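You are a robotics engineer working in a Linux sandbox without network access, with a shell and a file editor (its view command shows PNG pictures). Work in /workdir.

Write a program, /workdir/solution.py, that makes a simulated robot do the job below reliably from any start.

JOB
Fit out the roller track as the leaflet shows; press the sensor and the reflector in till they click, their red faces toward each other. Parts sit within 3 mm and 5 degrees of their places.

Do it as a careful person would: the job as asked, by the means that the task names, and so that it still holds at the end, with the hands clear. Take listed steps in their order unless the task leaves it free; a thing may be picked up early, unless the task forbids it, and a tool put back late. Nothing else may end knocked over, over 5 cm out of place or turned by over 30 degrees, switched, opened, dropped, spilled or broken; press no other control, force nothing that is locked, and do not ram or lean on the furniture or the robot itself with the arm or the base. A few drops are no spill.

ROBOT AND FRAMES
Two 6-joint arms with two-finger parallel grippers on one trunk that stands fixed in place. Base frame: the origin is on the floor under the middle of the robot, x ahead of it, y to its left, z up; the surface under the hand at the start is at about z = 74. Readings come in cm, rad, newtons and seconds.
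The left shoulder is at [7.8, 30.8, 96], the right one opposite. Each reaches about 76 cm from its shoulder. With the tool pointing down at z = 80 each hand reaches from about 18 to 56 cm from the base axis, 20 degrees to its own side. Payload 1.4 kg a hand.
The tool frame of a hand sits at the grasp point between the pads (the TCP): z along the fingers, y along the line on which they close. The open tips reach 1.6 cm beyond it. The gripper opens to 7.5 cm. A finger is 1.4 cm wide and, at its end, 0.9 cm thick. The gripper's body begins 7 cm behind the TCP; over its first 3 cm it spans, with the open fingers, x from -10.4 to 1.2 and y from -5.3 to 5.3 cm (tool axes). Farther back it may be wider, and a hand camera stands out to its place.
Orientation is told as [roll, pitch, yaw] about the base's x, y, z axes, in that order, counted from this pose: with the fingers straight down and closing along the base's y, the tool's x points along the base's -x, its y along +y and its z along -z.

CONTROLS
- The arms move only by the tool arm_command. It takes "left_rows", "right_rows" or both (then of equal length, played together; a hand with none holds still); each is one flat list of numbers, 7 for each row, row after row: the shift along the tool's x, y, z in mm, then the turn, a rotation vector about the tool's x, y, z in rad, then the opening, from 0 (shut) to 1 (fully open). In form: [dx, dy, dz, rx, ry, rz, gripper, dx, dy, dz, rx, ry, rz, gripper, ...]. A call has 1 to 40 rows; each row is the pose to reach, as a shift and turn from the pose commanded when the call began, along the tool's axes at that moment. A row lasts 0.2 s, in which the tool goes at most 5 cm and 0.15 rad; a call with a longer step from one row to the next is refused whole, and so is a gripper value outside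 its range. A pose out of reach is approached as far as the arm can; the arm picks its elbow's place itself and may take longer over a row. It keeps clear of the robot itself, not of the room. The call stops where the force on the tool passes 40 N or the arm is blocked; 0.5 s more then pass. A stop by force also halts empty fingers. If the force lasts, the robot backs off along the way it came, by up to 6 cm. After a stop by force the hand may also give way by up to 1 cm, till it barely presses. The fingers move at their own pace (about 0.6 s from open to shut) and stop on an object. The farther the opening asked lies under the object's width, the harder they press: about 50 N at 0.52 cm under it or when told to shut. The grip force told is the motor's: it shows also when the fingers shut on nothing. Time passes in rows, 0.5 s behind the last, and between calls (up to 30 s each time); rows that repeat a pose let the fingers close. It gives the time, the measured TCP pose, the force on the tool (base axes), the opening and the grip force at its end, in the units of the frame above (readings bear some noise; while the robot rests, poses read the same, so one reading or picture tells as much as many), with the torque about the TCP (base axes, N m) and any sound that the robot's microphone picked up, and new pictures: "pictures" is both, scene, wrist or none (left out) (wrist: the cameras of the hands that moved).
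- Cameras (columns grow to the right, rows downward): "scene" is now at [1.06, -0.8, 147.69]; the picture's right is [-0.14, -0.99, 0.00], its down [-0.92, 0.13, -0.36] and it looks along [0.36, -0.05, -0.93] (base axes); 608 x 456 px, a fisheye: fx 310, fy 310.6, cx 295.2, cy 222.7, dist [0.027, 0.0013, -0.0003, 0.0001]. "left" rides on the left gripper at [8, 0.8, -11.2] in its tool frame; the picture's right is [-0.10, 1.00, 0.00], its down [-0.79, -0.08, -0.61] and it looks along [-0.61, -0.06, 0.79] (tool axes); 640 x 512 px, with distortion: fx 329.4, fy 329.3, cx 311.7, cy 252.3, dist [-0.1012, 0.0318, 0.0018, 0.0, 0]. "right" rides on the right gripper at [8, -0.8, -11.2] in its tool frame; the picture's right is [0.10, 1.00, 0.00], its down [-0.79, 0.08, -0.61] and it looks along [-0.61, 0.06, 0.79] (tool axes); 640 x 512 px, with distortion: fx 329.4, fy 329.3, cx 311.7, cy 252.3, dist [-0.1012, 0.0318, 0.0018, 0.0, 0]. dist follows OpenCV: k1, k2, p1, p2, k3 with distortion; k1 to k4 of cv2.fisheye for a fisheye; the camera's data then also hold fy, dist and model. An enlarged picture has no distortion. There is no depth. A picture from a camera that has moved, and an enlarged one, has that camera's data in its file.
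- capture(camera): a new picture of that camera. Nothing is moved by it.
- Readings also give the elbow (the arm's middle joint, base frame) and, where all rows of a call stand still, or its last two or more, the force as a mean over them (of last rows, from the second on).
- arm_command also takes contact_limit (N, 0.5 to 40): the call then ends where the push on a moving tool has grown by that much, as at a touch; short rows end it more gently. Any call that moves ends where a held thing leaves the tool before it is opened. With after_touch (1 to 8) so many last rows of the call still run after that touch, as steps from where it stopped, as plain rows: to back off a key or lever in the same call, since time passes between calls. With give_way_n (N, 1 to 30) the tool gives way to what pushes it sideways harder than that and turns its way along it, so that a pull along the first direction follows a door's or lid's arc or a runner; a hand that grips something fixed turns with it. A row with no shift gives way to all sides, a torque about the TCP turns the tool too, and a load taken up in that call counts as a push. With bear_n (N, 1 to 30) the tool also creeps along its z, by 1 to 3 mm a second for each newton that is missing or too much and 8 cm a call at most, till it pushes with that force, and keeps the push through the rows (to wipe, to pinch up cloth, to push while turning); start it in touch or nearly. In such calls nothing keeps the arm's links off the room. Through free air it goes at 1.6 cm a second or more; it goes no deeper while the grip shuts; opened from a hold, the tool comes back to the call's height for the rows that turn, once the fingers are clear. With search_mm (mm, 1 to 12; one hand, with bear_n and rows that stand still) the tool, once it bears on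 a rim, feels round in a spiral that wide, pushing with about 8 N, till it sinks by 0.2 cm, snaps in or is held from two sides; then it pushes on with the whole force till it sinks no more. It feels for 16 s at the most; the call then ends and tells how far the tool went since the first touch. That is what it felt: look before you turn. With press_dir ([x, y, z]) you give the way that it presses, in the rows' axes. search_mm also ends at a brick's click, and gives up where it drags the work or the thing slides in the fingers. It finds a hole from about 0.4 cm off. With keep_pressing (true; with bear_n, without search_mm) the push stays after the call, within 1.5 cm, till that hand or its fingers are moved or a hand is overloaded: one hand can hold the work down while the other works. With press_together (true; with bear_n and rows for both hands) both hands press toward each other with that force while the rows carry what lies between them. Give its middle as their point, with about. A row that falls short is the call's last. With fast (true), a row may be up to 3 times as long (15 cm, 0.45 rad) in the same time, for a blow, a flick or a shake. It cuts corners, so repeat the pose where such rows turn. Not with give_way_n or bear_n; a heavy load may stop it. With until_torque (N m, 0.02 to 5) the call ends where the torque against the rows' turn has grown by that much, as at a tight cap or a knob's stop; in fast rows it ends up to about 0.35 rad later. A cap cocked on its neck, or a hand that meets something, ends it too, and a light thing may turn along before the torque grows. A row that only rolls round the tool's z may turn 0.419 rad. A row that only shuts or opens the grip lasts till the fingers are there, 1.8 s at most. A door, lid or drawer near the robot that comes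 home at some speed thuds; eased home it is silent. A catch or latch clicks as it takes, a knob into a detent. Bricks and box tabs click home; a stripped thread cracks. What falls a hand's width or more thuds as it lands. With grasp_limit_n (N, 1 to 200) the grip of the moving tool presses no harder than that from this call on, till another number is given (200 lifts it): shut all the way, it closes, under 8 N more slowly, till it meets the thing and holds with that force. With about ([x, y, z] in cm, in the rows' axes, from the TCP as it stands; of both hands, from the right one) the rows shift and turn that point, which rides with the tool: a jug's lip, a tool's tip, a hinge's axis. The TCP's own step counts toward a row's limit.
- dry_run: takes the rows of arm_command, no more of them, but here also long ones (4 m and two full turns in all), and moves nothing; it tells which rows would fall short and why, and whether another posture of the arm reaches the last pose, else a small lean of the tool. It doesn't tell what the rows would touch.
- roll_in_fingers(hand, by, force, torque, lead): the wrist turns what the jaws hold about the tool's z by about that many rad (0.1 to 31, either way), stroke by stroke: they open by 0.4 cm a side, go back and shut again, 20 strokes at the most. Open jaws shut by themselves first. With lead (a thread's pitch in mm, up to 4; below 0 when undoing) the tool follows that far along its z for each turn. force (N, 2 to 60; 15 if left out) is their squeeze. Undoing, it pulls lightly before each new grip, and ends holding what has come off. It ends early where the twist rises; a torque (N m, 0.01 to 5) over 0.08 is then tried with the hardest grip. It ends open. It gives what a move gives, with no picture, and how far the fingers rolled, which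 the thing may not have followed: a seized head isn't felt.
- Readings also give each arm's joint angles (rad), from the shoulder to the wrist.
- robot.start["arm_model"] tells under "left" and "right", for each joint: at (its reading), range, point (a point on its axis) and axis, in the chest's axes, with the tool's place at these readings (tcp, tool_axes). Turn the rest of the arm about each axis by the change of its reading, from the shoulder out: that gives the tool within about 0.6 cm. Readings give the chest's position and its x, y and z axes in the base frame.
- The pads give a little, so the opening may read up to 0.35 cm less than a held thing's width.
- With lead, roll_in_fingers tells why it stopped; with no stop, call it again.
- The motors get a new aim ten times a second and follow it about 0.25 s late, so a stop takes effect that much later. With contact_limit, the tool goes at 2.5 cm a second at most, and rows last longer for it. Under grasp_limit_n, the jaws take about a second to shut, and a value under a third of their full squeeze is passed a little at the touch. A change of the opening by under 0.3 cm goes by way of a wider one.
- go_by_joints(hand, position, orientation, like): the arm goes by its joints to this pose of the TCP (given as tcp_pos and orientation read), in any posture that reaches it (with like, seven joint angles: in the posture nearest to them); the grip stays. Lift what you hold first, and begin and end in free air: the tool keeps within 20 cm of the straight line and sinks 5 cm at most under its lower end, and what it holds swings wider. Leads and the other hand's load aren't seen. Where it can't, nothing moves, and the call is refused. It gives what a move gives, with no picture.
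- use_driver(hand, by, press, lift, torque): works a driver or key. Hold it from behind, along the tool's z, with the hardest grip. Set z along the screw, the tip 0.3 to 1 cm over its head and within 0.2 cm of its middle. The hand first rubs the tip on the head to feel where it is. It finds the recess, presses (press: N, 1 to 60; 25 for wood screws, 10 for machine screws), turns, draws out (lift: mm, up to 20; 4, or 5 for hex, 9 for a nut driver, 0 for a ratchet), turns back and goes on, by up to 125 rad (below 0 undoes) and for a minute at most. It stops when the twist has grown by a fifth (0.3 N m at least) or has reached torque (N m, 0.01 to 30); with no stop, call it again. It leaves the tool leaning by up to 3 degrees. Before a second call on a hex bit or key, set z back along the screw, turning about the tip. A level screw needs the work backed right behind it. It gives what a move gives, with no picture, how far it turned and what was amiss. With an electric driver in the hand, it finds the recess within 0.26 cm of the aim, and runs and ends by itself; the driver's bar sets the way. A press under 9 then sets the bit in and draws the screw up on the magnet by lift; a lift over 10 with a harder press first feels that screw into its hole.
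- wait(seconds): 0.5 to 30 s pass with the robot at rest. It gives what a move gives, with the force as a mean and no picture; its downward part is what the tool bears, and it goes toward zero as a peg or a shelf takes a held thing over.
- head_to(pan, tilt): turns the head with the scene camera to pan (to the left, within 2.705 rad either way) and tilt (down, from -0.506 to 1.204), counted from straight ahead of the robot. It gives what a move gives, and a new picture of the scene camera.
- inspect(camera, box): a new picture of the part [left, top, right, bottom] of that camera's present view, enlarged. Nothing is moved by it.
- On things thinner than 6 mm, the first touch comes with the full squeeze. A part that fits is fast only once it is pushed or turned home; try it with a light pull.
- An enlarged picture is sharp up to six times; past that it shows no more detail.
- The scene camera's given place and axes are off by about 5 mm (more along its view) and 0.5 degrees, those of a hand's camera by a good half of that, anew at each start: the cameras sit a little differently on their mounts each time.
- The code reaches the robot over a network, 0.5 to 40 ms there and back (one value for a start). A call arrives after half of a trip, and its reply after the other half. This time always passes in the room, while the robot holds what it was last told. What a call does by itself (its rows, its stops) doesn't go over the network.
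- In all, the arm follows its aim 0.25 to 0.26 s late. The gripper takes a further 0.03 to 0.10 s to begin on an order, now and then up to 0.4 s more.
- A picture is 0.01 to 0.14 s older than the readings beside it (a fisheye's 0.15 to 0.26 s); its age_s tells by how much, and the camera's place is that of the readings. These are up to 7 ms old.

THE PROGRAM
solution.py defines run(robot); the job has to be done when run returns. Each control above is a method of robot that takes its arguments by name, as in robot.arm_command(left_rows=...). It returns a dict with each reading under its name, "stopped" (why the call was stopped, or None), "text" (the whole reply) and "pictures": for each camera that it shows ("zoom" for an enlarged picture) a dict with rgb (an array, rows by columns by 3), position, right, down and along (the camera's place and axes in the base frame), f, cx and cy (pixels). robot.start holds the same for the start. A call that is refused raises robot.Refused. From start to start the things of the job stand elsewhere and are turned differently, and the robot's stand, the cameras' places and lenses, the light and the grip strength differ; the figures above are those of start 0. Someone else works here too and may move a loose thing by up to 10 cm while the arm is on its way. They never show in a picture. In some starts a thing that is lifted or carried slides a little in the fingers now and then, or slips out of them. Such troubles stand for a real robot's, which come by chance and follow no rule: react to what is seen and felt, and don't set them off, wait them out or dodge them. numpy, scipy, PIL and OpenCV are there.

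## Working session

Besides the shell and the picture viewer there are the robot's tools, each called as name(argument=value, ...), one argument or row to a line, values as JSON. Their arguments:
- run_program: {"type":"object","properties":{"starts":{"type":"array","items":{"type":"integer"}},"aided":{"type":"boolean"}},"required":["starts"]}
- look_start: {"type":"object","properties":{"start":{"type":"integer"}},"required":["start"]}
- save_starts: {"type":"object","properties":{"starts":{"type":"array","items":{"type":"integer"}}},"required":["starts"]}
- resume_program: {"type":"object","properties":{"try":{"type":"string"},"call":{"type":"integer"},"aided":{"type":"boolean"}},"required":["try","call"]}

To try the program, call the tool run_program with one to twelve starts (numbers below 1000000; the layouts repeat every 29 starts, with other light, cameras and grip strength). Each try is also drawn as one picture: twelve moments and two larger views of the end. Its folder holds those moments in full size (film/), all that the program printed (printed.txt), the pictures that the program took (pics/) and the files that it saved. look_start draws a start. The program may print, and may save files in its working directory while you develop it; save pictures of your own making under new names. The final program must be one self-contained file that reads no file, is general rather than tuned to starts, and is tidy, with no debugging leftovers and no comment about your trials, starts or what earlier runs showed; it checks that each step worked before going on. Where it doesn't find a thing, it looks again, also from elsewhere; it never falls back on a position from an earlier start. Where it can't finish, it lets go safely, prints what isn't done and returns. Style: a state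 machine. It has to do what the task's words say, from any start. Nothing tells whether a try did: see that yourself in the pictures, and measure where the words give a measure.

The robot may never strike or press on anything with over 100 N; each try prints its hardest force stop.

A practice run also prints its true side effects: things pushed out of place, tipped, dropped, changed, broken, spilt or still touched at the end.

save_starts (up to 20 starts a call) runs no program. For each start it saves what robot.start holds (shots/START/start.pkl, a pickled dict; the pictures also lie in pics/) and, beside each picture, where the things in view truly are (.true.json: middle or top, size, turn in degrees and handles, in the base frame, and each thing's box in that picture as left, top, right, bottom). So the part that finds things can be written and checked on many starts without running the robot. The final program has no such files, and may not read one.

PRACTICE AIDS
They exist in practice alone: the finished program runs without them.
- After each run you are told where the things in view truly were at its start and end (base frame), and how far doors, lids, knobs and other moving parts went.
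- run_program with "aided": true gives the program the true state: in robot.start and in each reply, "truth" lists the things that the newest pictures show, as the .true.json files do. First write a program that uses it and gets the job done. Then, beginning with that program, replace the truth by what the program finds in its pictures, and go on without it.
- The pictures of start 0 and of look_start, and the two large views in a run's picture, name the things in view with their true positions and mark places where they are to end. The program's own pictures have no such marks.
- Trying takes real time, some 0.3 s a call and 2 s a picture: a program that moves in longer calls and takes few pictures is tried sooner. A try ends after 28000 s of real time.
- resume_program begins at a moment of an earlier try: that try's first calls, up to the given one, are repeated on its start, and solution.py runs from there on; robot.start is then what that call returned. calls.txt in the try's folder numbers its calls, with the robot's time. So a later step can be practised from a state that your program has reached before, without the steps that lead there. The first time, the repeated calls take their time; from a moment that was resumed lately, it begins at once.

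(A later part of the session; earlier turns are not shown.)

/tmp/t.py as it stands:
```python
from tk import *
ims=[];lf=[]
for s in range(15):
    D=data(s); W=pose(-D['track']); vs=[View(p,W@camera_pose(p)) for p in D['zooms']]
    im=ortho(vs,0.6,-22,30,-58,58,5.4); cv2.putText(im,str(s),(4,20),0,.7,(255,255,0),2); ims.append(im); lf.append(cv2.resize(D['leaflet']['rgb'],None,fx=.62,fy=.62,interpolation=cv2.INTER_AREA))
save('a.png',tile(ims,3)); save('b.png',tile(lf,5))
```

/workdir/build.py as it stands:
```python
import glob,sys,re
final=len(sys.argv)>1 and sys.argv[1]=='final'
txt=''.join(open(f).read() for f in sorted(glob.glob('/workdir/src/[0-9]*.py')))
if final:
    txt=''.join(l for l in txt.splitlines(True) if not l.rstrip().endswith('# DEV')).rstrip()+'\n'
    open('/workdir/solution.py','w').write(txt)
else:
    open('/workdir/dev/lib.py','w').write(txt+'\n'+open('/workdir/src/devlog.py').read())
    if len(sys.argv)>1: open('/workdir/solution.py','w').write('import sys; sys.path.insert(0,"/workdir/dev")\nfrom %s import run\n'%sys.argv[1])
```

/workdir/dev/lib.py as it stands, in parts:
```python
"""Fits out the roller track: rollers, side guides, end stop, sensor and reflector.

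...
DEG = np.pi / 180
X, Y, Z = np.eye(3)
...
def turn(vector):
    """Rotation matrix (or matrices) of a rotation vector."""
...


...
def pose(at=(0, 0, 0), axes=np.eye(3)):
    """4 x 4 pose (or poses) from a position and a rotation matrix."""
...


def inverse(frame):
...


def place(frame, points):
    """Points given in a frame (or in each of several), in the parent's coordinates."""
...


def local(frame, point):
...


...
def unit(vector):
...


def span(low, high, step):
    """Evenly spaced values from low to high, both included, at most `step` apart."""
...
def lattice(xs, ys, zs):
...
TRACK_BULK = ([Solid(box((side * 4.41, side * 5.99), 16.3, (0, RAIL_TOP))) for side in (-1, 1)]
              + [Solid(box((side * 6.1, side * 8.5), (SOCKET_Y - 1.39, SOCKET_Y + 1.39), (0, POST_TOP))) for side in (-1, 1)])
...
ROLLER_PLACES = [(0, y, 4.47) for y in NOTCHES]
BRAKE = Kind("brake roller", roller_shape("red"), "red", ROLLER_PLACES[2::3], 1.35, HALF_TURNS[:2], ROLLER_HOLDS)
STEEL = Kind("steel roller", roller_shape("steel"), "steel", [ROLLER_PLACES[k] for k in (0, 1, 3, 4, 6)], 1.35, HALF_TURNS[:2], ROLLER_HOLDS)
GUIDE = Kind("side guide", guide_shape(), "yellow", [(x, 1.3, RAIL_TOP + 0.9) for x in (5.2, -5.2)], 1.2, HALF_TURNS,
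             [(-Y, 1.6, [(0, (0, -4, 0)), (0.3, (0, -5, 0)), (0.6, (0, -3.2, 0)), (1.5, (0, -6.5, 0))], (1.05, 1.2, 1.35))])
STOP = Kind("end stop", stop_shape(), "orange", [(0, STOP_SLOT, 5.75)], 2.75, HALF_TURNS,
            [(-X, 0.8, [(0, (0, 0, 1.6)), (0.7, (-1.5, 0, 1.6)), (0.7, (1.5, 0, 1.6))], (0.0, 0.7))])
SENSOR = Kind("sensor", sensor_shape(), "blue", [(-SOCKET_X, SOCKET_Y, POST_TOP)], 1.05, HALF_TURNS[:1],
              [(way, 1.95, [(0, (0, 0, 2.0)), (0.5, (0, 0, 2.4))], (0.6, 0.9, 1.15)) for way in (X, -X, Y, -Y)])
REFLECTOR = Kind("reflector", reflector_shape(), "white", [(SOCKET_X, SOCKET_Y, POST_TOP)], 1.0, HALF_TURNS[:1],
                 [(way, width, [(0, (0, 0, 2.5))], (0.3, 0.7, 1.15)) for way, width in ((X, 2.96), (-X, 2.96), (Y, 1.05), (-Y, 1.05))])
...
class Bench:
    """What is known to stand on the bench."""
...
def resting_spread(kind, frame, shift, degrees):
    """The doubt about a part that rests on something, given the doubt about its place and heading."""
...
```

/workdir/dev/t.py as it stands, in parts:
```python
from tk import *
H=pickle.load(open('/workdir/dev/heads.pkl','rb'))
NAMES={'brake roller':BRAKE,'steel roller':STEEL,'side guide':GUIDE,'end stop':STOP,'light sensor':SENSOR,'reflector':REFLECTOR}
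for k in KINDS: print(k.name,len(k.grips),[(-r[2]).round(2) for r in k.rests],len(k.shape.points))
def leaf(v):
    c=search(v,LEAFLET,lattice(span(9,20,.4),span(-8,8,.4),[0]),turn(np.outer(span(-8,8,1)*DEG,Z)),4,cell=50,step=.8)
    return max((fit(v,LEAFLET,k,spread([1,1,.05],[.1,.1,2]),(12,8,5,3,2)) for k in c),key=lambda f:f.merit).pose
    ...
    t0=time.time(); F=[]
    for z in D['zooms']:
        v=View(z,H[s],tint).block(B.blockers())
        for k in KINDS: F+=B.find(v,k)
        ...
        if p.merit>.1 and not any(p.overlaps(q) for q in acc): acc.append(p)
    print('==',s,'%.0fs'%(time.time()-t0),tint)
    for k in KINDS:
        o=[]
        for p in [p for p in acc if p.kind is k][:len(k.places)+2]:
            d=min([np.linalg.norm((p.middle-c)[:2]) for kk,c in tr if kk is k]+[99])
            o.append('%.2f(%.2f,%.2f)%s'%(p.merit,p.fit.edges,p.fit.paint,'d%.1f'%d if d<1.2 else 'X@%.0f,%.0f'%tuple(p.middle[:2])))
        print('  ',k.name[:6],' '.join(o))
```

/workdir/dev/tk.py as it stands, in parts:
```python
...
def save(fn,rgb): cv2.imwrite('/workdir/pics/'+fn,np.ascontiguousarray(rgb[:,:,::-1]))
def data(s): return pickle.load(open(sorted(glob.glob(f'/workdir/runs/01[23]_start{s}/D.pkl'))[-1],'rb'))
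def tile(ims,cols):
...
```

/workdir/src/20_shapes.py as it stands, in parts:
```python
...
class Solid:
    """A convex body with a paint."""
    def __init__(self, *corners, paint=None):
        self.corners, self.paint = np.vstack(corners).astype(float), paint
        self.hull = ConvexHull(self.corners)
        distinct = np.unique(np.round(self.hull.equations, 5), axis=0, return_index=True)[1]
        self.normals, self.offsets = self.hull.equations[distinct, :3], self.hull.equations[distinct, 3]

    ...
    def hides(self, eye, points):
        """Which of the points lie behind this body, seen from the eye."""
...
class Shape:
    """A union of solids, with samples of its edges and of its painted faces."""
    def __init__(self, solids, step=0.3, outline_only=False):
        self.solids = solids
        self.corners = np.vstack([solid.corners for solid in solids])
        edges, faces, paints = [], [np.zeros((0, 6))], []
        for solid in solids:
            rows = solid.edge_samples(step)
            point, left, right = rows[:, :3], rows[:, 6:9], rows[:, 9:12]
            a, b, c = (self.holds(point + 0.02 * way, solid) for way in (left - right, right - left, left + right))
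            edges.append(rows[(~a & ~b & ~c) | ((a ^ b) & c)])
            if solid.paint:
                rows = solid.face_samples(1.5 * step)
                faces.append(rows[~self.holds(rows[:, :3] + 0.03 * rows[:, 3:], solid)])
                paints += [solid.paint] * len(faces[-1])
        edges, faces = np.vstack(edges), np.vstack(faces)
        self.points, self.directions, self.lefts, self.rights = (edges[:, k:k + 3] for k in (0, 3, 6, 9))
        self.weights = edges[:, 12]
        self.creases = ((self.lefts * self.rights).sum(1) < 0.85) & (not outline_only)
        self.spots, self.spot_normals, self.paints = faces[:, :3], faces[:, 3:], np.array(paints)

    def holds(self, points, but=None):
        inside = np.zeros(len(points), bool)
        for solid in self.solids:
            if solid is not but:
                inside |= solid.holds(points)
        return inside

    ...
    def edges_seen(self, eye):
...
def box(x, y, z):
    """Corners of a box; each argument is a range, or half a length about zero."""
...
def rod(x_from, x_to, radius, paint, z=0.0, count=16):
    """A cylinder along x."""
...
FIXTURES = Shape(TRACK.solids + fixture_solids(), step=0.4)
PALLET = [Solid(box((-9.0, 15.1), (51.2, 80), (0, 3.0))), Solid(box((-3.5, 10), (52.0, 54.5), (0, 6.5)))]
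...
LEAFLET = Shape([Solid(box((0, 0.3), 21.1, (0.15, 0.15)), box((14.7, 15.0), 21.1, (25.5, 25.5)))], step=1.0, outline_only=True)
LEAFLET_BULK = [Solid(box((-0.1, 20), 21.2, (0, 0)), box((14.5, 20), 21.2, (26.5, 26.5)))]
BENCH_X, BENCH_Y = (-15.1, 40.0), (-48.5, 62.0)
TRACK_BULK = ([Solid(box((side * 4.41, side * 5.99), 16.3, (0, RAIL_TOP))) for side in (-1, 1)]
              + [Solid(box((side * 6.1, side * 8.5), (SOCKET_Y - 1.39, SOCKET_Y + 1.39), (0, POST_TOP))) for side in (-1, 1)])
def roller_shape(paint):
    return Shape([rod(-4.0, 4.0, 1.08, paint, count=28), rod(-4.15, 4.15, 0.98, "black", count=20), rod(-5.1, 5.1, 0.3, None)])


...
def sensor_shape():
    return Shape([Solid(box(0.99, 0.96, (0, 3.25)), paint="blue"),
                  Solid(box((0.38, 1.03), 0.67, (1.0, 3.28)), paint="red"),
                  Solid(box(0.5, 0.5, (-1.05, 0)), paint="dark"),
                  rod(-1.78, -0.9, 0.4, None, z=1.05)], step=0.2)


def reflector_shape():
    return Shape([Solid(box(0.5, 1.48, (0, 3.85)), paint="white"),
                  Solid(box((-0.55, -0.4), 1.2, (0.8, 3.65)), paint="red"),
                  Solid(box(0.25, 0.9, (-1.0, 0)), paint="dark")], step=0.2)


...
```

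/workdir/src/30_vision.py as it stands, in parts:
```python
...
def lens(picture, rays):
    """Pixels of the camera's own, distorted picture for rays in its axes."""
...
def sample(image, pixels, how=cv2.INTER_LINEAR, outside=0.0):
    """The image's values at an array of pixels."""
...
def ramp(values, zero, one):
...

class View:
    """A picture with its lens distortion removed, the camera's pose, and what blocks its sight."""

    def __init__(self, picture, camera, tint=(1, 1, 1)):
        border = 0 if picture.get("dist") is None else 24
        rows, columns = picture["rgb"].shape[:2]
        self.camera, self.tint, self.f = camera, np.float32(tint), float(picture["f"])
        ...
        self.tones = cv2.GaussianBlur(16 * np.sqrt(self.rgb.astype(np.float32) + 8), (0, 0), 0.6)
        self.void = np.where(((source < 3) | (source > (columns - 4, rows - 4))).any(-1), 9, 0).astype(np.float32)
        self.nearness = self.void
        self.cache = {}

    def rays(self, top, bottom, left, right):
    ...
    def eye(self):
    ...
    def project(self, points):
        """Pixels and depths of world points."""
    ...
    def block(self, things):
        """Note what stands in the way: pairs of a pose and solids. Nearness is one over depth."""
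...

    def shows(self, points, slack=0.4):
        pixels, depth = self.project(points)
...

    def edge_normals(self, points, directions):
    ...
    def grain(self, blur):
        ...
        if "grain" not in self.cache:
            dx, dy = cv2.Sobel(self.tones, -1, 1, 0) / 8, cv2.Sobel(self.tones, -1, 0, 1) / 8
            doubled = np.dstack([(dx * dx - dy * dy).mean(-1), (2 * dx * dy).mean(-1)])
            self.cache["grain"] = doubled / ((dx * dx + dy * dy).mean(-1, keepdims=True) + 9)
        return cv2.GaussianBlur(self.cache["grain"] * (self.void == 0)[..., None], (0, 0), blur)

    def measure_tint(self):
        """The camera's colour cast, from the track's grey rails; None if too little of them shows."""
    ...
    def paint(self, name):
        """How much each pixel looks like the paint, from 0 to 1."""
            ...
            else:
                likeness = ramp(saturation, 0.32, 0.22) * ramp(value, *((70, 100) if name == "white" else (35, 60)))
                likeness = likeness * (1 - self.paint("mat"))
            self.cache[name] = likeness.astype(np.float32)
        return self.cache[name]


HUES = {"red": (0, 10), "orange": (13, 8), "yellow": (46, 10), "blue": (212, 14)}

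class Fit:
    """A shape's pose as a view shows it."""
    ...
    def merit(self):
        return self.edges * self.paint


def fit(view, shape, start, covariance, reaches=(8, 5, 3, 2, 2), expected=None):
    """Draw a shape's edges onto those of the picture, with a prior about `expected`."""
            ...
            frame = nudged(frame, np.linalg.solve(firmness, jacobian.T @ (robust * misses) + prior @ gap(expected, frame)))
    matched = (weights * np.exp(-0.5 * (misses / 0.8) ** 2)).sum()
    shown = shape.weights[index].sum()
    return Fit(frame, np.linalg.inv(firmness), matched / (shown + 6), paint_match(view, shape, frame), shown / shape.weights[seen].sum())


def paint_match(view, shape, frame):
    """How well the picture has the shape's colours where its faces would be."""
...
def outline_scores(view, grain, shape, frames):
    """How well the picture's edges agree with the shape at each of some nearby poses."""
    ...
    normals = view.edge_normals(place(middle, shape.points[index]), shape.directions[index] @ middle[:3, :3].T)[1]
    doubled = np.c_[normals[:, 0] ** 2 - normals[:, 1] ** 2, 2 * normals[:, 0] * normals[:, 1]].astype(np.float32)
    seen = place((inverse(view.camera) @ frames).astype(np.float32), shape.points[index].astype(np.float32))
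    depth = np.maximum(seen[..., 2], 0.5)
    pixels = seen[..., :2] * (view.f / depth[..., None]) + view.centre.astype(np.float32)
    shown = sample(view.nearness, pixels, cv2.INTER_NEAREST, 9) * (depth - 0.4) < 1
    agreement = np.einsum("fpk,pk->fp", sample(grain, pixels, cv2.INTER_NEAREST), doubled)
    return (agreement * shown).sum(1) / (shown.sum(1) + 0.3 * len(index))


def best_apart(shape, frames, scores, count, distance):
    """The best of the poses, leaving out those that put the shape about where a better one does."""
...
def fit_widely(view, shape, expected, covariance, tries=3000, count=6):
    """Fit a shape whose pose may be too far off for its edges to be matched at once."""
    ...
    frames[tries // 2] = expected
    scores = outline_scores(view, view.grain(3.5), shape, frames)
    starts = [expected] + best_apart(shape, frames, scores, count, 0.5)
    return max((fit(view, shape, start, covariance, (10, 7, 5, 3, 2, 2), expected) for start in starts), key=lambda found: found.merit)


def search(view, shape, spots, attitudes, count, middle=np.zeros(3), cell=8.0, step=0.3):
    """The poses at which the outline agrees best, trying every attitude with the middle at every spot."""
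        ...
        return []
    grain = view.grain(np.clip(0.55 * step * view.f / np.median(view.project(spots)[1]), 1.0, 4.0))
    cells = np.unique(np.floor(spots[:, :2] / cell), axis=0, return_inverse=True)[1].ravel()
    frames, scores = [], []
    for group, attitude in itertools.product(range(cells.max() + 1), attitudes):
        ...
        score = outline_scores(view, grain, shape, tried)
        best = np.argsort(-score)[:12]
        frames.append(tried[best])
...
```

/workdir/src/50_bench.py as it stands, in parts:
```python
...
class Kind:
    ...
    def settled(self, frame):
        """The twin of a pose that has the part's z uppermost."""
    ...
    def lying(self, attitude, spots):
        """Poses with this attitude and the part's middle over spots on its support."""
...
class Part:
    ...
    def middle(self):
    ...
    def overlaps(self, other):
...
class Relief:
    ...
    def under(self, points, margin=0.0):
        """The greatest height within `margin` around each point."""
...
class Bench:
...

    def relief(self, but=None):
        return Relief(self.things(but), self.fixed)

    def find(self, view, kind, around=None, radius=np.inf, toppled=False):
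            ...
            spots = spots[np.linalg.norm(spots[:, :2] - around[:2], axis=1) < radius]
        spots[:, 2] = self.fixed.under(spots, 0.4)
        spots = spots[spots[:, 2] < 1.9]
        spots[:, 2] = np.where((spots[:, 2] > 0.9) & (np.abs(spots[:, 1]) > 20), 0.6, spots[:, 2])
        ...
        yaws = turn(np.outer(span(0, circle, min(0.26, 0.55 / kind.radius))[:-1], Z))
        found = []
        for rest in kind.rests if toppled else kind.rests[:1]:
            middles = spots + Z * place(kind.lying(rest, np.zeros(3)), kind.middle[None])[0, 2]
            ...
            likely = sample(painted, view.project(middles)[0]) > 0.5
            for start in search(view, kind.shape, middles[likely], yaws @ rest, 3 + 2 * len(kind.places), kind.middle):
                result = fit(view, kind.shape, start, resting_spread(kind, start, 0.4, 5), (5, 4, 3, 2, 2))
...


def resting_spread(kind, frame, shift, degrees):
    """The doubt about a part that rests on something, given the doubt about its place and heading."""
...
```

View /workdir/pics/a.png

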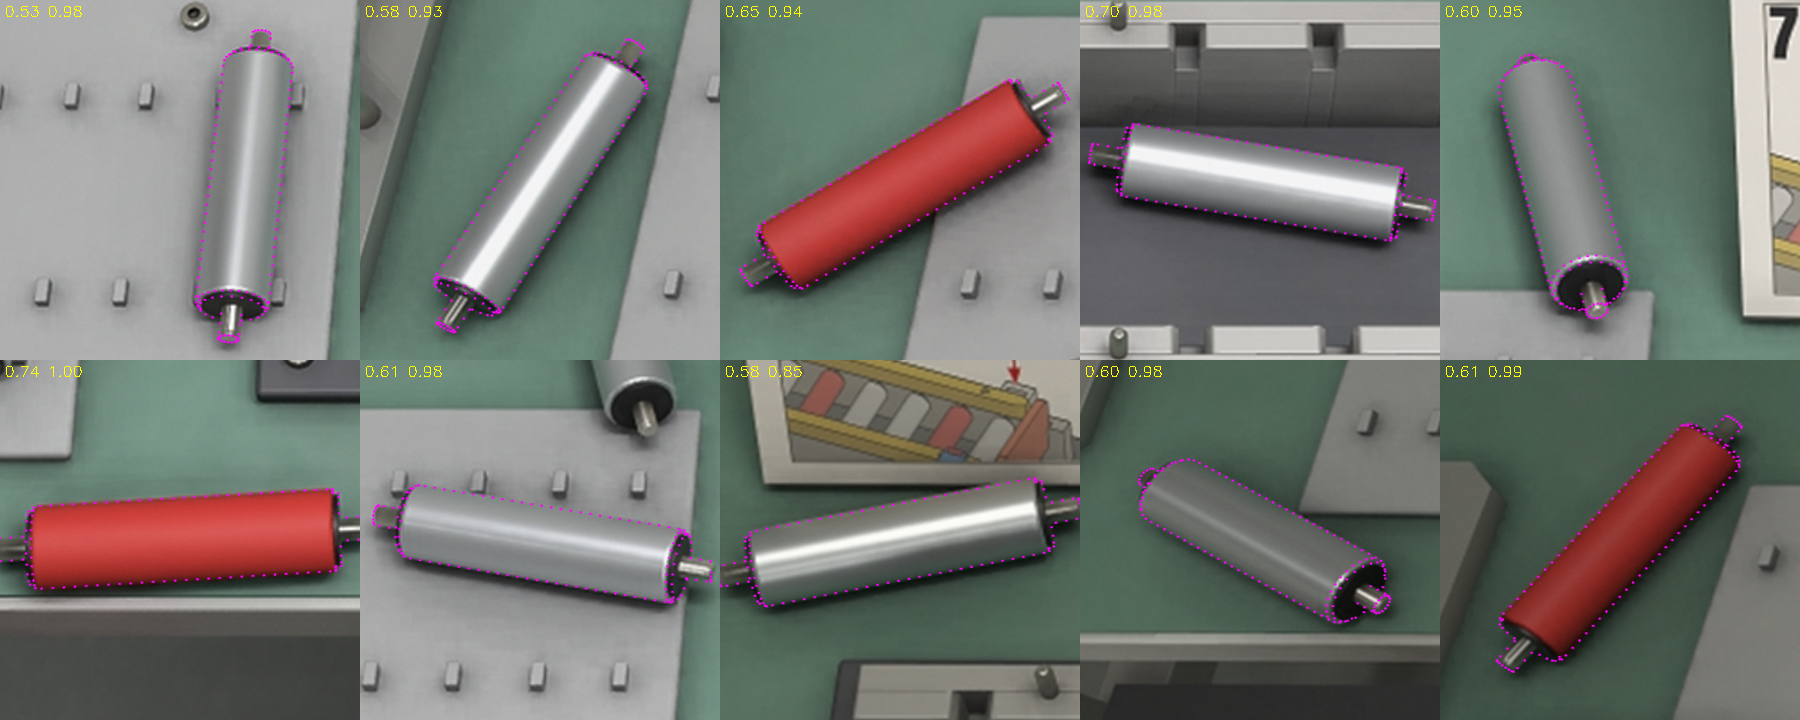

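```bash
cd /workdir; python - <<'E'
f='src/30_vision.py'; s=open(f).read()
s=s.replace('''        self.nearness = self.void
''','''        self.nearness = self.void
        self.known = np.zeros(self.size + (3,), np.float32)
''')
s=s.replace('''    def shows(self, points, slack=0.4):''','''    def explain(self, shapes, faces):
        """Note the edges of known shapes, and printed faces, so that they are not taken for parts."""
        for frame, shape in shapes:
            index = shape.edges_seen(local(frame, self.eye))
            index = index[self.shows(place(frame, shape.points[index]))]
            points, half = place(frame, shape.points[index]), shape.directions[index] @ frame[:3, :3].T
            values = doubled(self.edge_normals(points, half)[1]).tolist()
            ends = [self.project(points + way * shape.step * shape.weights[index, None] * half)[0] for way in (-0.5, 0.5)]
            for a, b, value in zip(*np.round(ends).astype(int).tolist(), values):
                cv2.line(self.known, a, b, value + [0], 3)
        for corners in faces:
            pixels, depth = self.project(corners)
            if depth.min() > 1:
                cv2.fillConvexPoly(self.known, cv2.convexHull(np.round(pixels).astype(np.int32)), (0, 0, 1))
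        return self

    def novelty(self, pixels, normals):
        """How far edges at these pixels are left unexplained by what is known, from 0 to 1."""
        known = sample(self.known, pixels, cv2.INTER_NEAREST)
        return 1 - np.maximum(ramp((known[:, :2] * doubled(normals)).sum(1), 0.5, 0.8), 0.7 * known[:, 2])

    def shows(self, points, slack=0.4):''')
s=s.replace('''            doubled = np.dstack([(dx * dx - dy * dy).mean(-1), (2 * dx * dy).mean(-1)])
            self.cache["grain"] = doubled / ((dx * dx + dy * dy).mean(-1, keepdims=True) + 9)
        return cv2.GaussianBlur(self.cache["grain"] * (self.void == 0)[..., None], (0, 0), blur)
''','''            grain = np.dstack([(dx * dx - dy * dy).mean(-1), (2 * dx * dy).mean(-1)])
            self.cache["grain"] = grain / ((dx * dx + dy * dy).mean(-1, keepdims=True) + 9) * (self.void == 0)[..., None]
        grain = self.cache["grain"]
        explained = np.maximum(ramp((unit(grain) * self.known[..., :2]).sum(-1), 0.5, 0.8), self.known[..., 2])
        return cv2.GaussianBlur(grain * (1 - 0.85 * explained[..., None]), (0, 0), blur)
''')
s=s.replace('''class View:
''','''def doubled(normals):
    """Directions with their angle doubled, so that opposite ones become equal."""
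    return np.c_[normals[:, 0] ** 2 - normals[:, 1] ** 2, 2 * normals[:, 0] * normals[:, 1]].astype(np.float32)


class View:
''')
s=s.replace('''    matched = (weights * np.exp(-0.5 * (misses / 0.8) ** 2)).sum()
    shown = shape.weights[index].sum()
    return Fit(frame, np.linalg.inv(firmness), matched / (shown + 6), paint_match(view, shape, frame), shown / shape.weights[seen].sum())
''','''    counted = shape.weights[index] * view.novelty(pixels, normals)
    matched = counted * contrast**2 / (contrast**2 + 12) * np.exp(-0.5 * (misses / 0.9) ** 2)
    return Fit(frame, np.linalg.inv(firmness), all_round(pixels, normals, matched, counted),
               paint_match(view, shape, frame), shape.weights[index].sum() / shape.weights[seen].sum())


def all_round(pixels, normals, matched, counted):
    """The share of edges that match, counting for less if one of the four sides has none."""
    outward = pixels - pixels.mean(0)
    normals = normals * np.sign((normals * outward).sum(1, keepdims=True) + 1e-9)
    along, across = np.linalg.eigh(outward.T @ outward)[1].T
    side = np.round(np.arctan2(normals @ across, normals @ along) / (np.pi / 2)).astype(int) % 4
    shares = (np.bincount(side, matched, 4) + 0.6) / (np.bincount(side, counted, 4) + 2)
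    return np.sqrt(matched.sum() / (counted.sum() + 8) * np.sqrt(np.prod(np.sort(shares)[:2])))
''')
s=s.replace('''    doubled = np.c_[normals[:, 0] ** 2 - normals[:, 1] ** 2, 2 * normals[:, 0] * normals[:, 1]].astype(np.float32)
    seen = place((inverse(view.camera) @ frames).astype(np.float32), shape.points[index].astype(np.float32))
    depth = np.maximum(seen[..., 2], 0.5)
    pixels = seen[..., :2] * (view.f / depth[..., None]) + view.centre.astype(np.float32)
    shown = sample(view.nearness, pixels, cv2.INTER_NEAREST, 9) * (depth - 0.4) < 1
    agreement = np.einsum("fpk,pk->fp", sample(grain, pixels, cv2.INTER_NEAREST), doubled)
    return (agreement * shown).sum(1) / (shown.sum(1) + 0.3 * len(index))
''','''    into = (inverse(view.camera) @ frames).astype(np.float32)
    points = np.c_[shape.points[index], np.ones(len(index))].T.astype(np.float32)
    x, y, depth = (into[:, row] @ points for row in range(3))
    scale = view.f / np.maximum(depth, 0.5)
    u, v = x * scale + float(view.centre[0]), y * scale + float(view.centre[1])
    shown = cv2.remap(view.nearness, u, v, cv2.INTER_NEAREST, borderValue=9) * (depth - 0.4) < 1
    agreement = cv2.remap(grain, u, v, cv2.INTER_NEAREST) * shown[..., None]
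    return agreement.reshape(len(frames), -1) @ doubled(normals).ravel() / (shown.sum(1) + 0.3 * len(index))
''')
open(f,'w').write(s)
f='src/20_shapes.py'; s=open(f).read()
s=s.replace('''        self.solids = solids
''','''        self.solids, self.step = solids, step
''')
s=s.replace('''    return Shape([rod(-4.0, 4.0, 1.08, paint, count=28), rod(-4.15, 4.15, 0.98, "black", count=20), rod(-5.1, 5.1, 0.3, None)])''',
'''    return Shape([rod(-4.0, 4.0, 1.08, paint, count=28), rod(-4.15, 4.15, 0.9, "black", count=20), rod(-5.1, 5.1, 0.3, None)])''')
s=s.replace('''        for solid in self.solids:
            index = index[~solid.hides(eye, points[index])]
''','''        sights = unit(points[index] - eye)
        for solid in self.solids:
            toward = solid.centre - eye
            near = np.nonzero(toward @ toward - (sights @ toward) ** 2 < solid.radius**2)[0]
            if len(near):
                hidden = near[solid.hides(eye, points[index[near]])]
                index, sights = np.delete(index, hidden), np.delete(sights, hidden, 0)
''')
s=s.replace('''        self.hull = ConvexHull(self.corners)
''','''        self.hull, self.centre = ConvexHull(self.corners), self.corners.mean(0)
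        self.radius = np.linalg.norm(self.corners - self.centre, axis=1).max()
''')
s=s.replace("BENCH_X, BENCH_Y = (-15.1, 40.0), (-48.5, 62.0)","BENCH_X, BENCH_Y = (-15.1, 40.0), (-48.5, 62.0)\nBENCH_TOP = Shape([Solid(box((-15.1, 60), (-48.5, 90), (-3, 0)))], step=1.0)")
open(f,'w').write(s)
f='src/50_bench.py'; s=open(f).read()
s=s.replace('''    def relief(self, but=None):''','''    def explain(self, view):
        shapes = [(np.eye(4), FIXTURES), (np.eye(4), BENCH_TOP), (self.leaflet, LEAFLET)]
        return view.explain(shapes, [place(self.leaflet, LEAFLET.corners), PALLET[0].corners])

    def relief(self, but=None):''')
s=s.replace('''        spots[:, 2] = self.fixed.under(spots, 0.4)
''','''        spots = spots[view.shows(spots + Z, slack=np.inf)]
        spots[:, 2] = self.fixed.under(spots, 0.4)
''')
open(f,'w').write(s)
E
sed -i 's/v=View(z,H\[s\],tint).block(B.blockers())/v=B.explain(View(z,H[s],tint).block(B.blockers()))/; s/^for k in KINDS: print.*$//' dev/t.py; python build.py; python -m cProfile -s tottime dev/t.py 0 4 | head -36 | cut -c1-170
```

```text
== 0 31s [1.02 1.   0.98]
   brake  0.53(0.61,0.87)d0.3 0.42(0.46,0.90)d0.1
   steel  0.46(0.49,0.94)d0.2 0.41(0.45,0.90)d0.1 0.38(0.43,0.89)X@11,27 0.35(0.37,0.95)d0.2 0.34(0.41,0.82)d0.3 0.30(0.38,0.81)d0.1 0.24(0.32,0.75)X@9,-36
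   side g 0.64(0.68,0.94)d0.2 0.62(0.68,0.92)d0.2
   end st 0.61(0.64,0.94)d0.1
   sensor 0.66(0.77,0.86)d0.4
   reflec 0.68(0.75,0.90)d0.2 0.40(0.60,0.66)X@12,-23 0.18(0.21,0.85)X@-3,25
== 4 29s [1.01 1.01 0.97]
   brake  0.55(0.65,0.83)d0.4 0.28(0.34,0.83)d0.1
   steel  0.65(0.69,0.94)d0.0 0.60(0.69,0.87)d0.0 0.59(0.65,0.90)d0.1 0.56(0.58,0.96)d0.0 0.47(0.55,0.85)d0.1 0.24(0.30,0.79)X@-3,-38 0.20(0.28,0.73)X@14,-16
   side g 0.63(0.67,0.94)d0.1 0.61(0.68,0.90)d0.1
   end st 0.48(0.50,0.95)d0.1
   sensor 0.58(0.66,0.88)d0.4
   reflec 0.28(0.38,0.74)d0.2 0.15(0.17,0.88)X@-4,25 0.13(0.18,0.71)X@6,25
         14925936 function calls (14911208 primitive calls) in 63.210 seconds

   Ordered by: internal time

   ncalls  tottime  percall  cumtime  percall filename:lineno(function)
   612854    7.992    0.000    7.992    0.000 {method 'reduce' of 'numpy.ufunc' objects}
    93330    7.431    0.000   10.641    0.000 lib.py:110(hides)
    28953    6.316    0.000   39.119    0.001 lib.py:545(outline_scores)
    72853    4.699    0.000    4.699    0.000 {remap}
    31416    2.854    0.000   18.259    0.001 lib.py:174(unhidden)
   190324    2.383    0.000    3.501    0.000 _function_base_impl.py:5289(delete)
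    99935    2.121    0.000    2.843    0.000 _index_tricks_impl.py:344(__getitem__)
    30820    1.358    0.000   21.614    0.001 lib.py:185(edges_seen)
       98    1.323    0.013   44.999    0.459 lib.py:584(search)
    77958    1.121    0.000    1.727    0.000 lib.py:363(project)
    95551    0.982    0.000    3.548    0.000 lib.py:81(unit)
   103083    0.921    0.000    2.664    0.000 _linalg.py:2623(norm)
      604    0.875    0.001   11.646    0.019 lib.py:489(fit)
   115812    0.868    0.000    0.868    0.000 lib.py:554(<genexpr>)
   112394    0.792    0.000    0.792    0.000 lib.py:49(local)
       86    0.740    0.009    2.945    0.034 lib.py:437(grain)
    52409    0.702    0.000    0.890    0.000 lib.py:44(place)
```

```bash
cd /workdir; python - <<'E'
f='src/30_vision.py'; s=open(f).read()
s=s.replace('''def doubled(normals):''','''def mosaic(wide, pieces, f=1300.0):
    """One picture out of enlarged pieces of a wide one, with their brightness evened out."""
    frames = [np.array([[-p["cx"], -p["cy"]], [p["rgb"].shape[1] - p["cx"], p["rgb"].shape[0] - p["cy"]]]) * f / p["f"] for p in pieces]
    low, high = np.min(frames, (0, 1)), np.max(frames, (0, 1))
    columns, rows = (high - low).astype(int)
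    total, weight = np.zeros((rows, columns, 3), np.float32), np.full((rows, columns, 1), 1e-6, np.float32)
    for piece in pieces:
        height, width = piece["rgb"].shape[:2]
        probes = lattice(span(8, width - 8, 12), span(8, height - 8, 12), [0])
        rays = (probes - (piece["cx"], piece["cy"], -piece["f"])) / piece["f"]
        gain = np.median((sample(wide["rgb"], lens(wide, rays)) + 1.0) / (sample(piece["rgb"], probes[:, :2]) + 1.0), 0)
        scale = f / piece["f"]
        warp = np.array([[scale, 0, -low[0] - scale * piece["cx"]], [0, scale, -low[1] - scale * piece["cy"]]])
        feather = np.minimum.outer(*[np.minimum(np.arange(n), np.arange(n)[::-1]) ** 2 for n in (height, width)]).astype(np.float32)
        feather = cv2.warpAffine(feather, warp, (columns, rows))[..., None]
        total += feather * gain * cv2.warpAffine(piece["rgb"], warp, (columns, rows), flags=cv2.INTER_CUBIC, borderMode=cv2.BORDER_REPLICATE)
        weight += feather
    return {"rgb": np.clip(total / weight, 0, 255).astype(np.uint8), "f": f, "cx": -low[0], "cy": -low[1], "blank": weight[..., 0] < 9}


def doubled(normals):''')
s=s.replace('''        self.void = np.where(((source < 3) | (source > (columns - 4, rows - 4))).any(-1), 9, 0).astype(np.float32)
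''','''        blank = ((source < 3) | (source > (columns - 4, rows - 4))).any(-1) | picture.get("blank", False)
        self.void = 9 * blank.astype(np.float32)
''')
s=s.replace('count, middle=np.zeros(3), cell=8.0, step=0.3):','count, middle=np.zeros(3), step=0.3):')
s=s.replace('''    grain = view.grain(np.clip(0.55 * step * view.f / np.median(view.project(spots)[1]), 1.0, 4.0))
    cells = np.unique(np.floor(spots[:, :2] / cell), axis=0, return_inverse=True)[1].ravel()
''','''    distance = np.median(view.project(spots)[1])
    grain = view.grain(np.clip(0.55 * step * view.f / distance, 1.0, 4.0))
    cells = np.unique(np.floor(spots[:, :2] / (step * (10 + 0.4 * distance))), axis=0, return_inverse=True)[1].ravel()
''')
s=s.replace("best = np.argsort(-score)[:12]","best = np.argsort(-score)[:25]")
s=s.replace('''        return self.edges * self.paint
''','''        return self.edges * self.paint * self.share**0.3
''')
open(f,'w').write(s)
f='src/50_bench.py'; s=open(f).read()
s=s.replace("3 + 2 * len(kind.places), kind.middle)","8 + 5 * len(kind.places), kind.middle)")
open(f,'w').write(s)
f='dev/t.py'; s=open(f).read()
s=s.replace(",4,cell=50,step=.8)",",4,step=.8)").replace("for z in D['zooms']:","for z in [mosaic(D['head']['pictures']['scene'],D['zooms'])]:")
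s=s.replace("print('==',s,'%.0fs'%(time.time()-t0),tint)","L='%d %.0fs'%(s,time.time()-t0)").replace("print('  ',k.name[:6],' '.join(o))","L+=' |'+k.name[:2]+' '+' '.join(o)\n    print(L)").replace("len(k.places)+2]","len(k.places)+1]")
s=s.replace("""o.append('%.2f(%.2f,%.2f)%s'%(p.merit,p.fit.edges,p.fit.paint,'d%.1f'%d if d<1.2 else 'X@%.0f,%.0f'%tuple(p.middle[:2])))""","""o.append('%d%s'%(100*p.merit,'' if d<.5 else 'd%.1f'%d if d<1.2 else 'X(%.0f,%.0f)'%tuple(p.middle[:2])))""")
open(f,'w').write(s)
E
python build.py; (python dev/t.py 0 1 2 3 4 5 6 7 > /tmp/o1 & python dev/t.py 8 9 10 11 12 13 14 > /tmp/o2; wait); cat /tmp/o1 /tmp/o2
```

```text
0 12s |br 58 43 |st 58 43 31 30 28 12X(4,7) |si 78 74 |en 63 |se 62 |re 68 20X(-3,25)
1 11s |br 61 58 |st 59 53 52d0.6 39 30 13X(36,-29) |si 76 74 |en 40 |se 49d0.5 |re 32
2 11s |br 70 35 |st 67 65 53 45 30 |si 77 71 |en 46 |se 55 |re 68 15X(7,6)
3 11s |br 66 32 |st 63 53 50 38 31 |si 77 76 |en 52 |se 56 |re 63
4 12s |br 48 30 |st 65 59 59 56 49 10X(36,28) |si 75 74 |en 47 |se 61 |re 53 11X(9,-12)
5 11s |br 60 46 |st 66 62 47 37d0.6 25 11X(3,-5) |si 79 78 |en 63 |se 62 |re 63 19X(-4,4)
6 11s |br 65 29 |st 65 59 57 29 11X(-8,-5) |si 81 76 |en 44 |se 59 |re 52 41X(-14,13)
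7 11s |br 71 61 |st 71 56 55 31 22 |si 76 70 |en 33 |se 62 |re 55 14X(-9,45)
8 12s |br 56 53 |st 62 50 39 31d0.5 24 |si 72 70 |en 40 |se 54 |re 
9 12s |br 66 60d0.5 |st 66 56 48 36 35 |si 73 73 |en 34 |se 56 |re 
10 11s |br 61 57 |st 62 47 46 41 25 |si 75 73 |en 38 |se 54 |re 52 16X(2,25)
11 11s |br 69 64 |st 67 61 61 35d0.5 29d0.7 12X(-6,33) |si 77 75 |en 38 |se 52 |re 68
12 10s |br 73 72 |st 62 58 56 54 46 15X(36,28) |si 81 78 |en 66 |se 52 11X(19,-37) |re 60 10X(-6,39)
13 12s |br 66d0.6 38 |st 70 59 56 41 28 12X(2,12) |si 76 76 |en 36 |se 59 |re 59 16X(-4,13)
14 12s |br 62 61 |st 59 54 36 34 34d0.5 |si 77 35d0.7 |en 47 |se 51 |re 57 16X(-0,28)
```

```bash
cd /workdir; cat > dev/t2.py <<'E'
from tk import *
H=pickle.load(open('/workdir/dev/heads.pkl','rb'))
NAMES={'brake roller':BRAKE,'steel roller':STEEL,'side guide':GUIDE,'end stop':STOP,'light sensor':SENSOR,'reflector':REFLECTOR}
ims=[]; B=Bench(pose([14,0,0]))
for s,n,i in [(6,'steel roller',0),(9,'reflector',0),(8,'reflector',0),(1,'reflector',0),(7,'end stop',0),(14,'side guide',1),(7,'steel roller',0),(7,'steel roller',3),(5,'steel roller',6),(1,'light sensor',0)]:
    D=data(s); tint=View(D['zooms'][2],H[s]).measure_tint(); v=B.explain(View(mosaic(D['head']['pictures']['scene'],D['zooms']),H[s],tint).block([(np.eye(4),TRACK_BULK)]))
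    t=[t for t in D['head']['truth'] if t['name']==n]; t=t[min(i,len(t)-1)]
    k=NAMES[n]; R=turn(Z*(t['yaw']+90)*DEG); fr=pose(np.array(t['centre'])-D['track']+[.15,.1,0]-(R@[-.39,0,1.1] if k is SENSOR else Z*1.4*(k is REFLECTOR)),R)
    f=fit_widely(v,k.shape,fr,resting_spread(k,fr,.2,2),500,2)
    u,w=v.project(fr[:3,3])[0].astype(int); h=100 if k not in(SENSOR,REFLECTOR) else 50; S=180/h
    M=np.array([[S,0,-(u-h)*S+(S-1)/2],[0,S,-(w-h)*S+(S-1)/2]]); im=cv2.warpAffine(v.rgb,M,(360,360),flags=cv2.INTER_CUBIC)
    j=k.shape.edges_seen(local(f.pose,v.eye)); P=place(f.pose,k.shape.points[j]); P=P[v.shows(P)]
    for a in v.project(P)[0]: cv2.circle(im,tuple(((M@np.r_[a,1])*16).astype(int)),10,(255,0,255),-1,cv2.LINE_AA,4)
    cv2.putText(im,'%.2f %.2f %.2f'%(f.edges,f.paint,f.share),(4,16),0,.5,(255,255,0)); ims.append(im)
save('a.png',tile(ims[:10],5))
E
python dev/t2.py
```

```text
(no output)
```

View /workdir/pics/a.png

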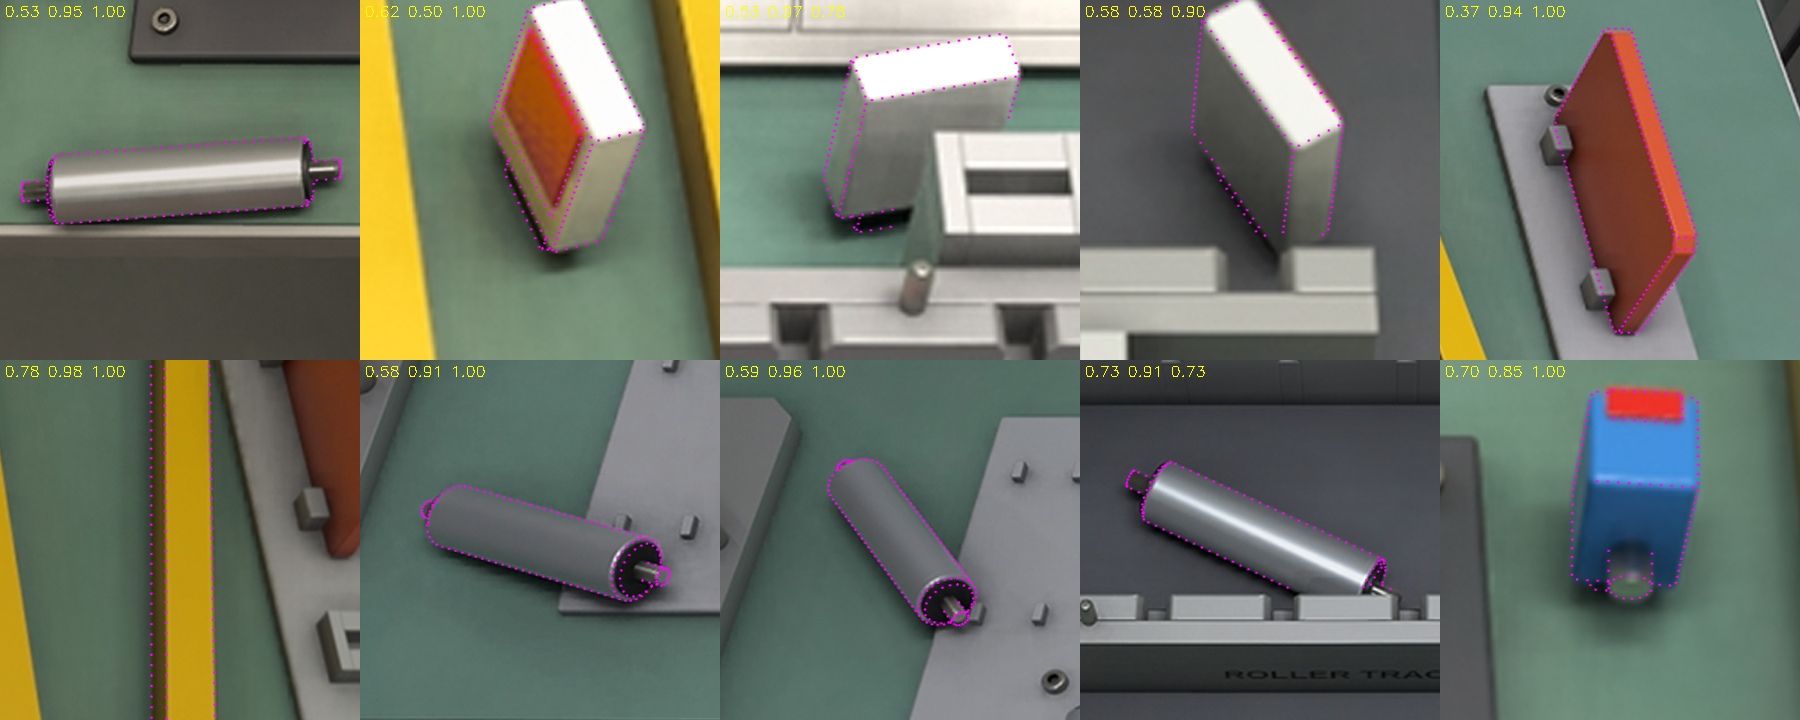

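```bash
cd /workdir; python - <<'E'
f='src/30_vision.py'; s=open(f).read()
s=s.replace('''HUES = {"red": (0, 10), "orange": (13, 8),''','''HUES = {"red": (0, 10), "glass": (5, 22), "orange": (13, 8),''')
s=s.replace('''            else:
                likeness = ramp(saturation, 0.32, 0.22) * ramp(value, *((70, 100) if name == "white" else (35, 60)))
                likeness = likeness * (1 - self.paint("mat"))
''','''            elif name == "white":
                likeness = ramp(saturation, 0.5, 0.3) * (1 - 0.7 * self.paint("mat")) * (0.6 * ramp(value, 40, 70) + 0.4 * ramp(value, 110, 170))
            else:
                likeness = ramp(saturation, 0.32, 0.22) * (1 - self.paint("mat")) * ramp(value, 35, 60)
''')
open(f,'w').write(s)
f='src/20_shapes.py'; s=open(f).read()
s=s.replace('(1.0, 3.28)), paint="red")','(1.0, 3.28)), paint="glass")').replace('(0.8, 3.65)), paint="red")','(0.8, 3.65)), paint="glass")')
open(f,'w').write(s)
f='src/50_bench.py'; s=open(f).read()
a=s.index('        found = []\n'); b=s.index('def resting_spread')
s=s[:a]+'''        painted = np.maximum(view.paint(kind.paint), view.paint("glass") * ("glass" in kind.shape.paints))
        found = []
        for rest in kind.rests if toppled else kind.rests[:1]:
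            heights = place(kind.lying(rest, np.zeros(3)), kind.body)[:, 2]
            likely = spots[sample(painted, view.project(spots + Z * heights.max())[0]) > 0.65]
            for start in search(view, kind.shape, likely + Z * heights.mean(), yaws @ rest, 8 + 5 * len(kind.places), kind.middle):
                result = fit(view, kind.shape, start, resting_spread(kind, start, 0.4, 5), (5, 4, 3, 2, 2))
                found.append(Part(kind, result.pose, result.merit))
        found = distinct(found, 0.07)[:3 + len(kind.places)]
        for part in found:
            result = fit_widely(view, kind.shape, part.pose, resting_spread(kind, part.pose, 0.3, 4), tries=800, count=4)
            part.pose, part.merit = kind.settled(result.pose), result.merit
        return distinct(found, 0.1)


def distinct(parts, least):
    """The parts with some merit, the likeliest first, without those that overlap a likelier one."""
    kept = []
    for part in sorted(parts, key=lambda part: -part.merit * min(part.kind.radius, 5) ** 0.3):
        if part.merit > least and not any(part.overlaps(other) for other in kept):
            kept.append(part)
    return kept


'''+s[b:]
open(f,'w').write(s)
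f='src/30_vision.py'; s=open(f).read()
s=s.replace('''    scores = outline_scores(view, view.grain(3.5), shape, frames)
    starts = [expected] + best_apart(shape, frames, scores, count, 0.5)
    return max((fit(view, shape, start, covariance, (10, 7, 5, 3, 2, 2), expected) for start in starts), key=lambda found: found.merit)
''','''    blur, reaches = (3.5, (10, 7, 5, 3, 2, 2)) if tries > 2000 else (2.0, (5, 4, 3, 2, 2))
    starts = best_apart(shape, frames, outline_scores(view, view.grain(blur), shape, frames), count, 0.1 * blur)
    return max((fit(view, shape, start, covariance, reaches, expected) for start in [expected] + starts), key=lambda found: found.merit)
''')
s=s.replace('''        grain = self.cache["grain"]
        explained = np.maximum(ramp((unit(grain) * self.known[..., :2]).sum(-1), 0.5, 0.8), self.known[..., 2])
        return cv2.GaussianBlur(grain * (1 - 0.85 * explained[..., None]), (0, 0), blur)
''','''            explained = np.maximum(ramp((unit(grain) * self.known[..., :2]).sum(-1), 0.5, 0.8), self.known[..., 2])
            self.cache["grain"] *= 1 - 0.85 * explained[..., None]
        return cv2.GaussianBlur(self.cache["grain"], (0, 0), blur)
''')
s=s.replace('''        for corners in faces:
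''','''        self.cache.pop("grain", None)
        for corners in faces:
''')
open(f,'w').write(s)
f='dev/t.py'; s=open(f).read()
a=s.index("    F.sort("); b=s.index("    L=")
s=s[:a]+"    acc=distinct(F,.1)\n"+s[b:]
open(f,'w').write(s)
E
python build.py; (python dev/t.py 0 1 2 3 4 5 6 7 > /tmp/o1 & python dev/t.py 8 9 10 11 12 13 14 > /tmp/o2; wait); cat /tmp/o1 /tmp/o2
```

```text
0 21s |br 71 59 |st 58 58 51 32 31 20X(4,7) |si 79 74 |en 65 |se 62 |re 63
1 22s |br 61 58 |st 59 57 54 52 41 10X(-3,1) |si 76 74 |en 35 |se 58 |re 38
2 17s |br 70 58 |st 67 65 55 53 30 |si 78 71 |en 41 |se 55 |re 65 11X(1,-34)
3 19s |br 66 61 |st 67 62 53 52 51 17X(2,4) |si 78 78 |en 53 |se 57 |re 56
4 18s |br 59 51 |st 66 60 59 56 51 11X(36,-32) |si 75 74 |en 48 |se 62 |re 52
5 17s |br 71 66 |st 66 62 56 52 47 10X(-7,-5) |si 79 78 |en 64 |se 63 |re 60
6 16s |br 65 57 |st 65 59 57 43 40 11X(-8,-5) |si 81 78 |en 45 |se 61 |re 44
7 15s |br 72 61 |st 71 57 55 49 34 |si 76 70 |en 33 |se 64 |re 55
8 21s |br 56 52 |st 62 53 50 50 29 10X(6,32) |si 72 70 |en 41 |se 54 |re 
9 21s |br 66 61d0.5 |st 67 64 57 56 48 15X(13,-20) |si 74 73 |en 32 |se 57 |re 51
10 17s |br 63 59 27X(8,4) |st 62 47 46 42 33 |si 75 73 |en 36 |se 54 |re 52
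11 17s |br 69 65 |st 67 61 61 36 27d0.7 14X(-5,33) |si 77 75 |en 38 |se 55 |re 65
12 21s |br 73 72 |st 63 63 62 58 56 17X(8,-36) |si 82 78 |en 66 |se 57 |re 59
13 17s |br 68 66d0.5 |st 70 67 59 57 34 |si 76 76 |en 38 |se 61 |re 55
14 16s |br 65 64 |st 60 58 57 48 45 10X(8,-35) |si 77 76 |en 48 |se 52 |re 54
```

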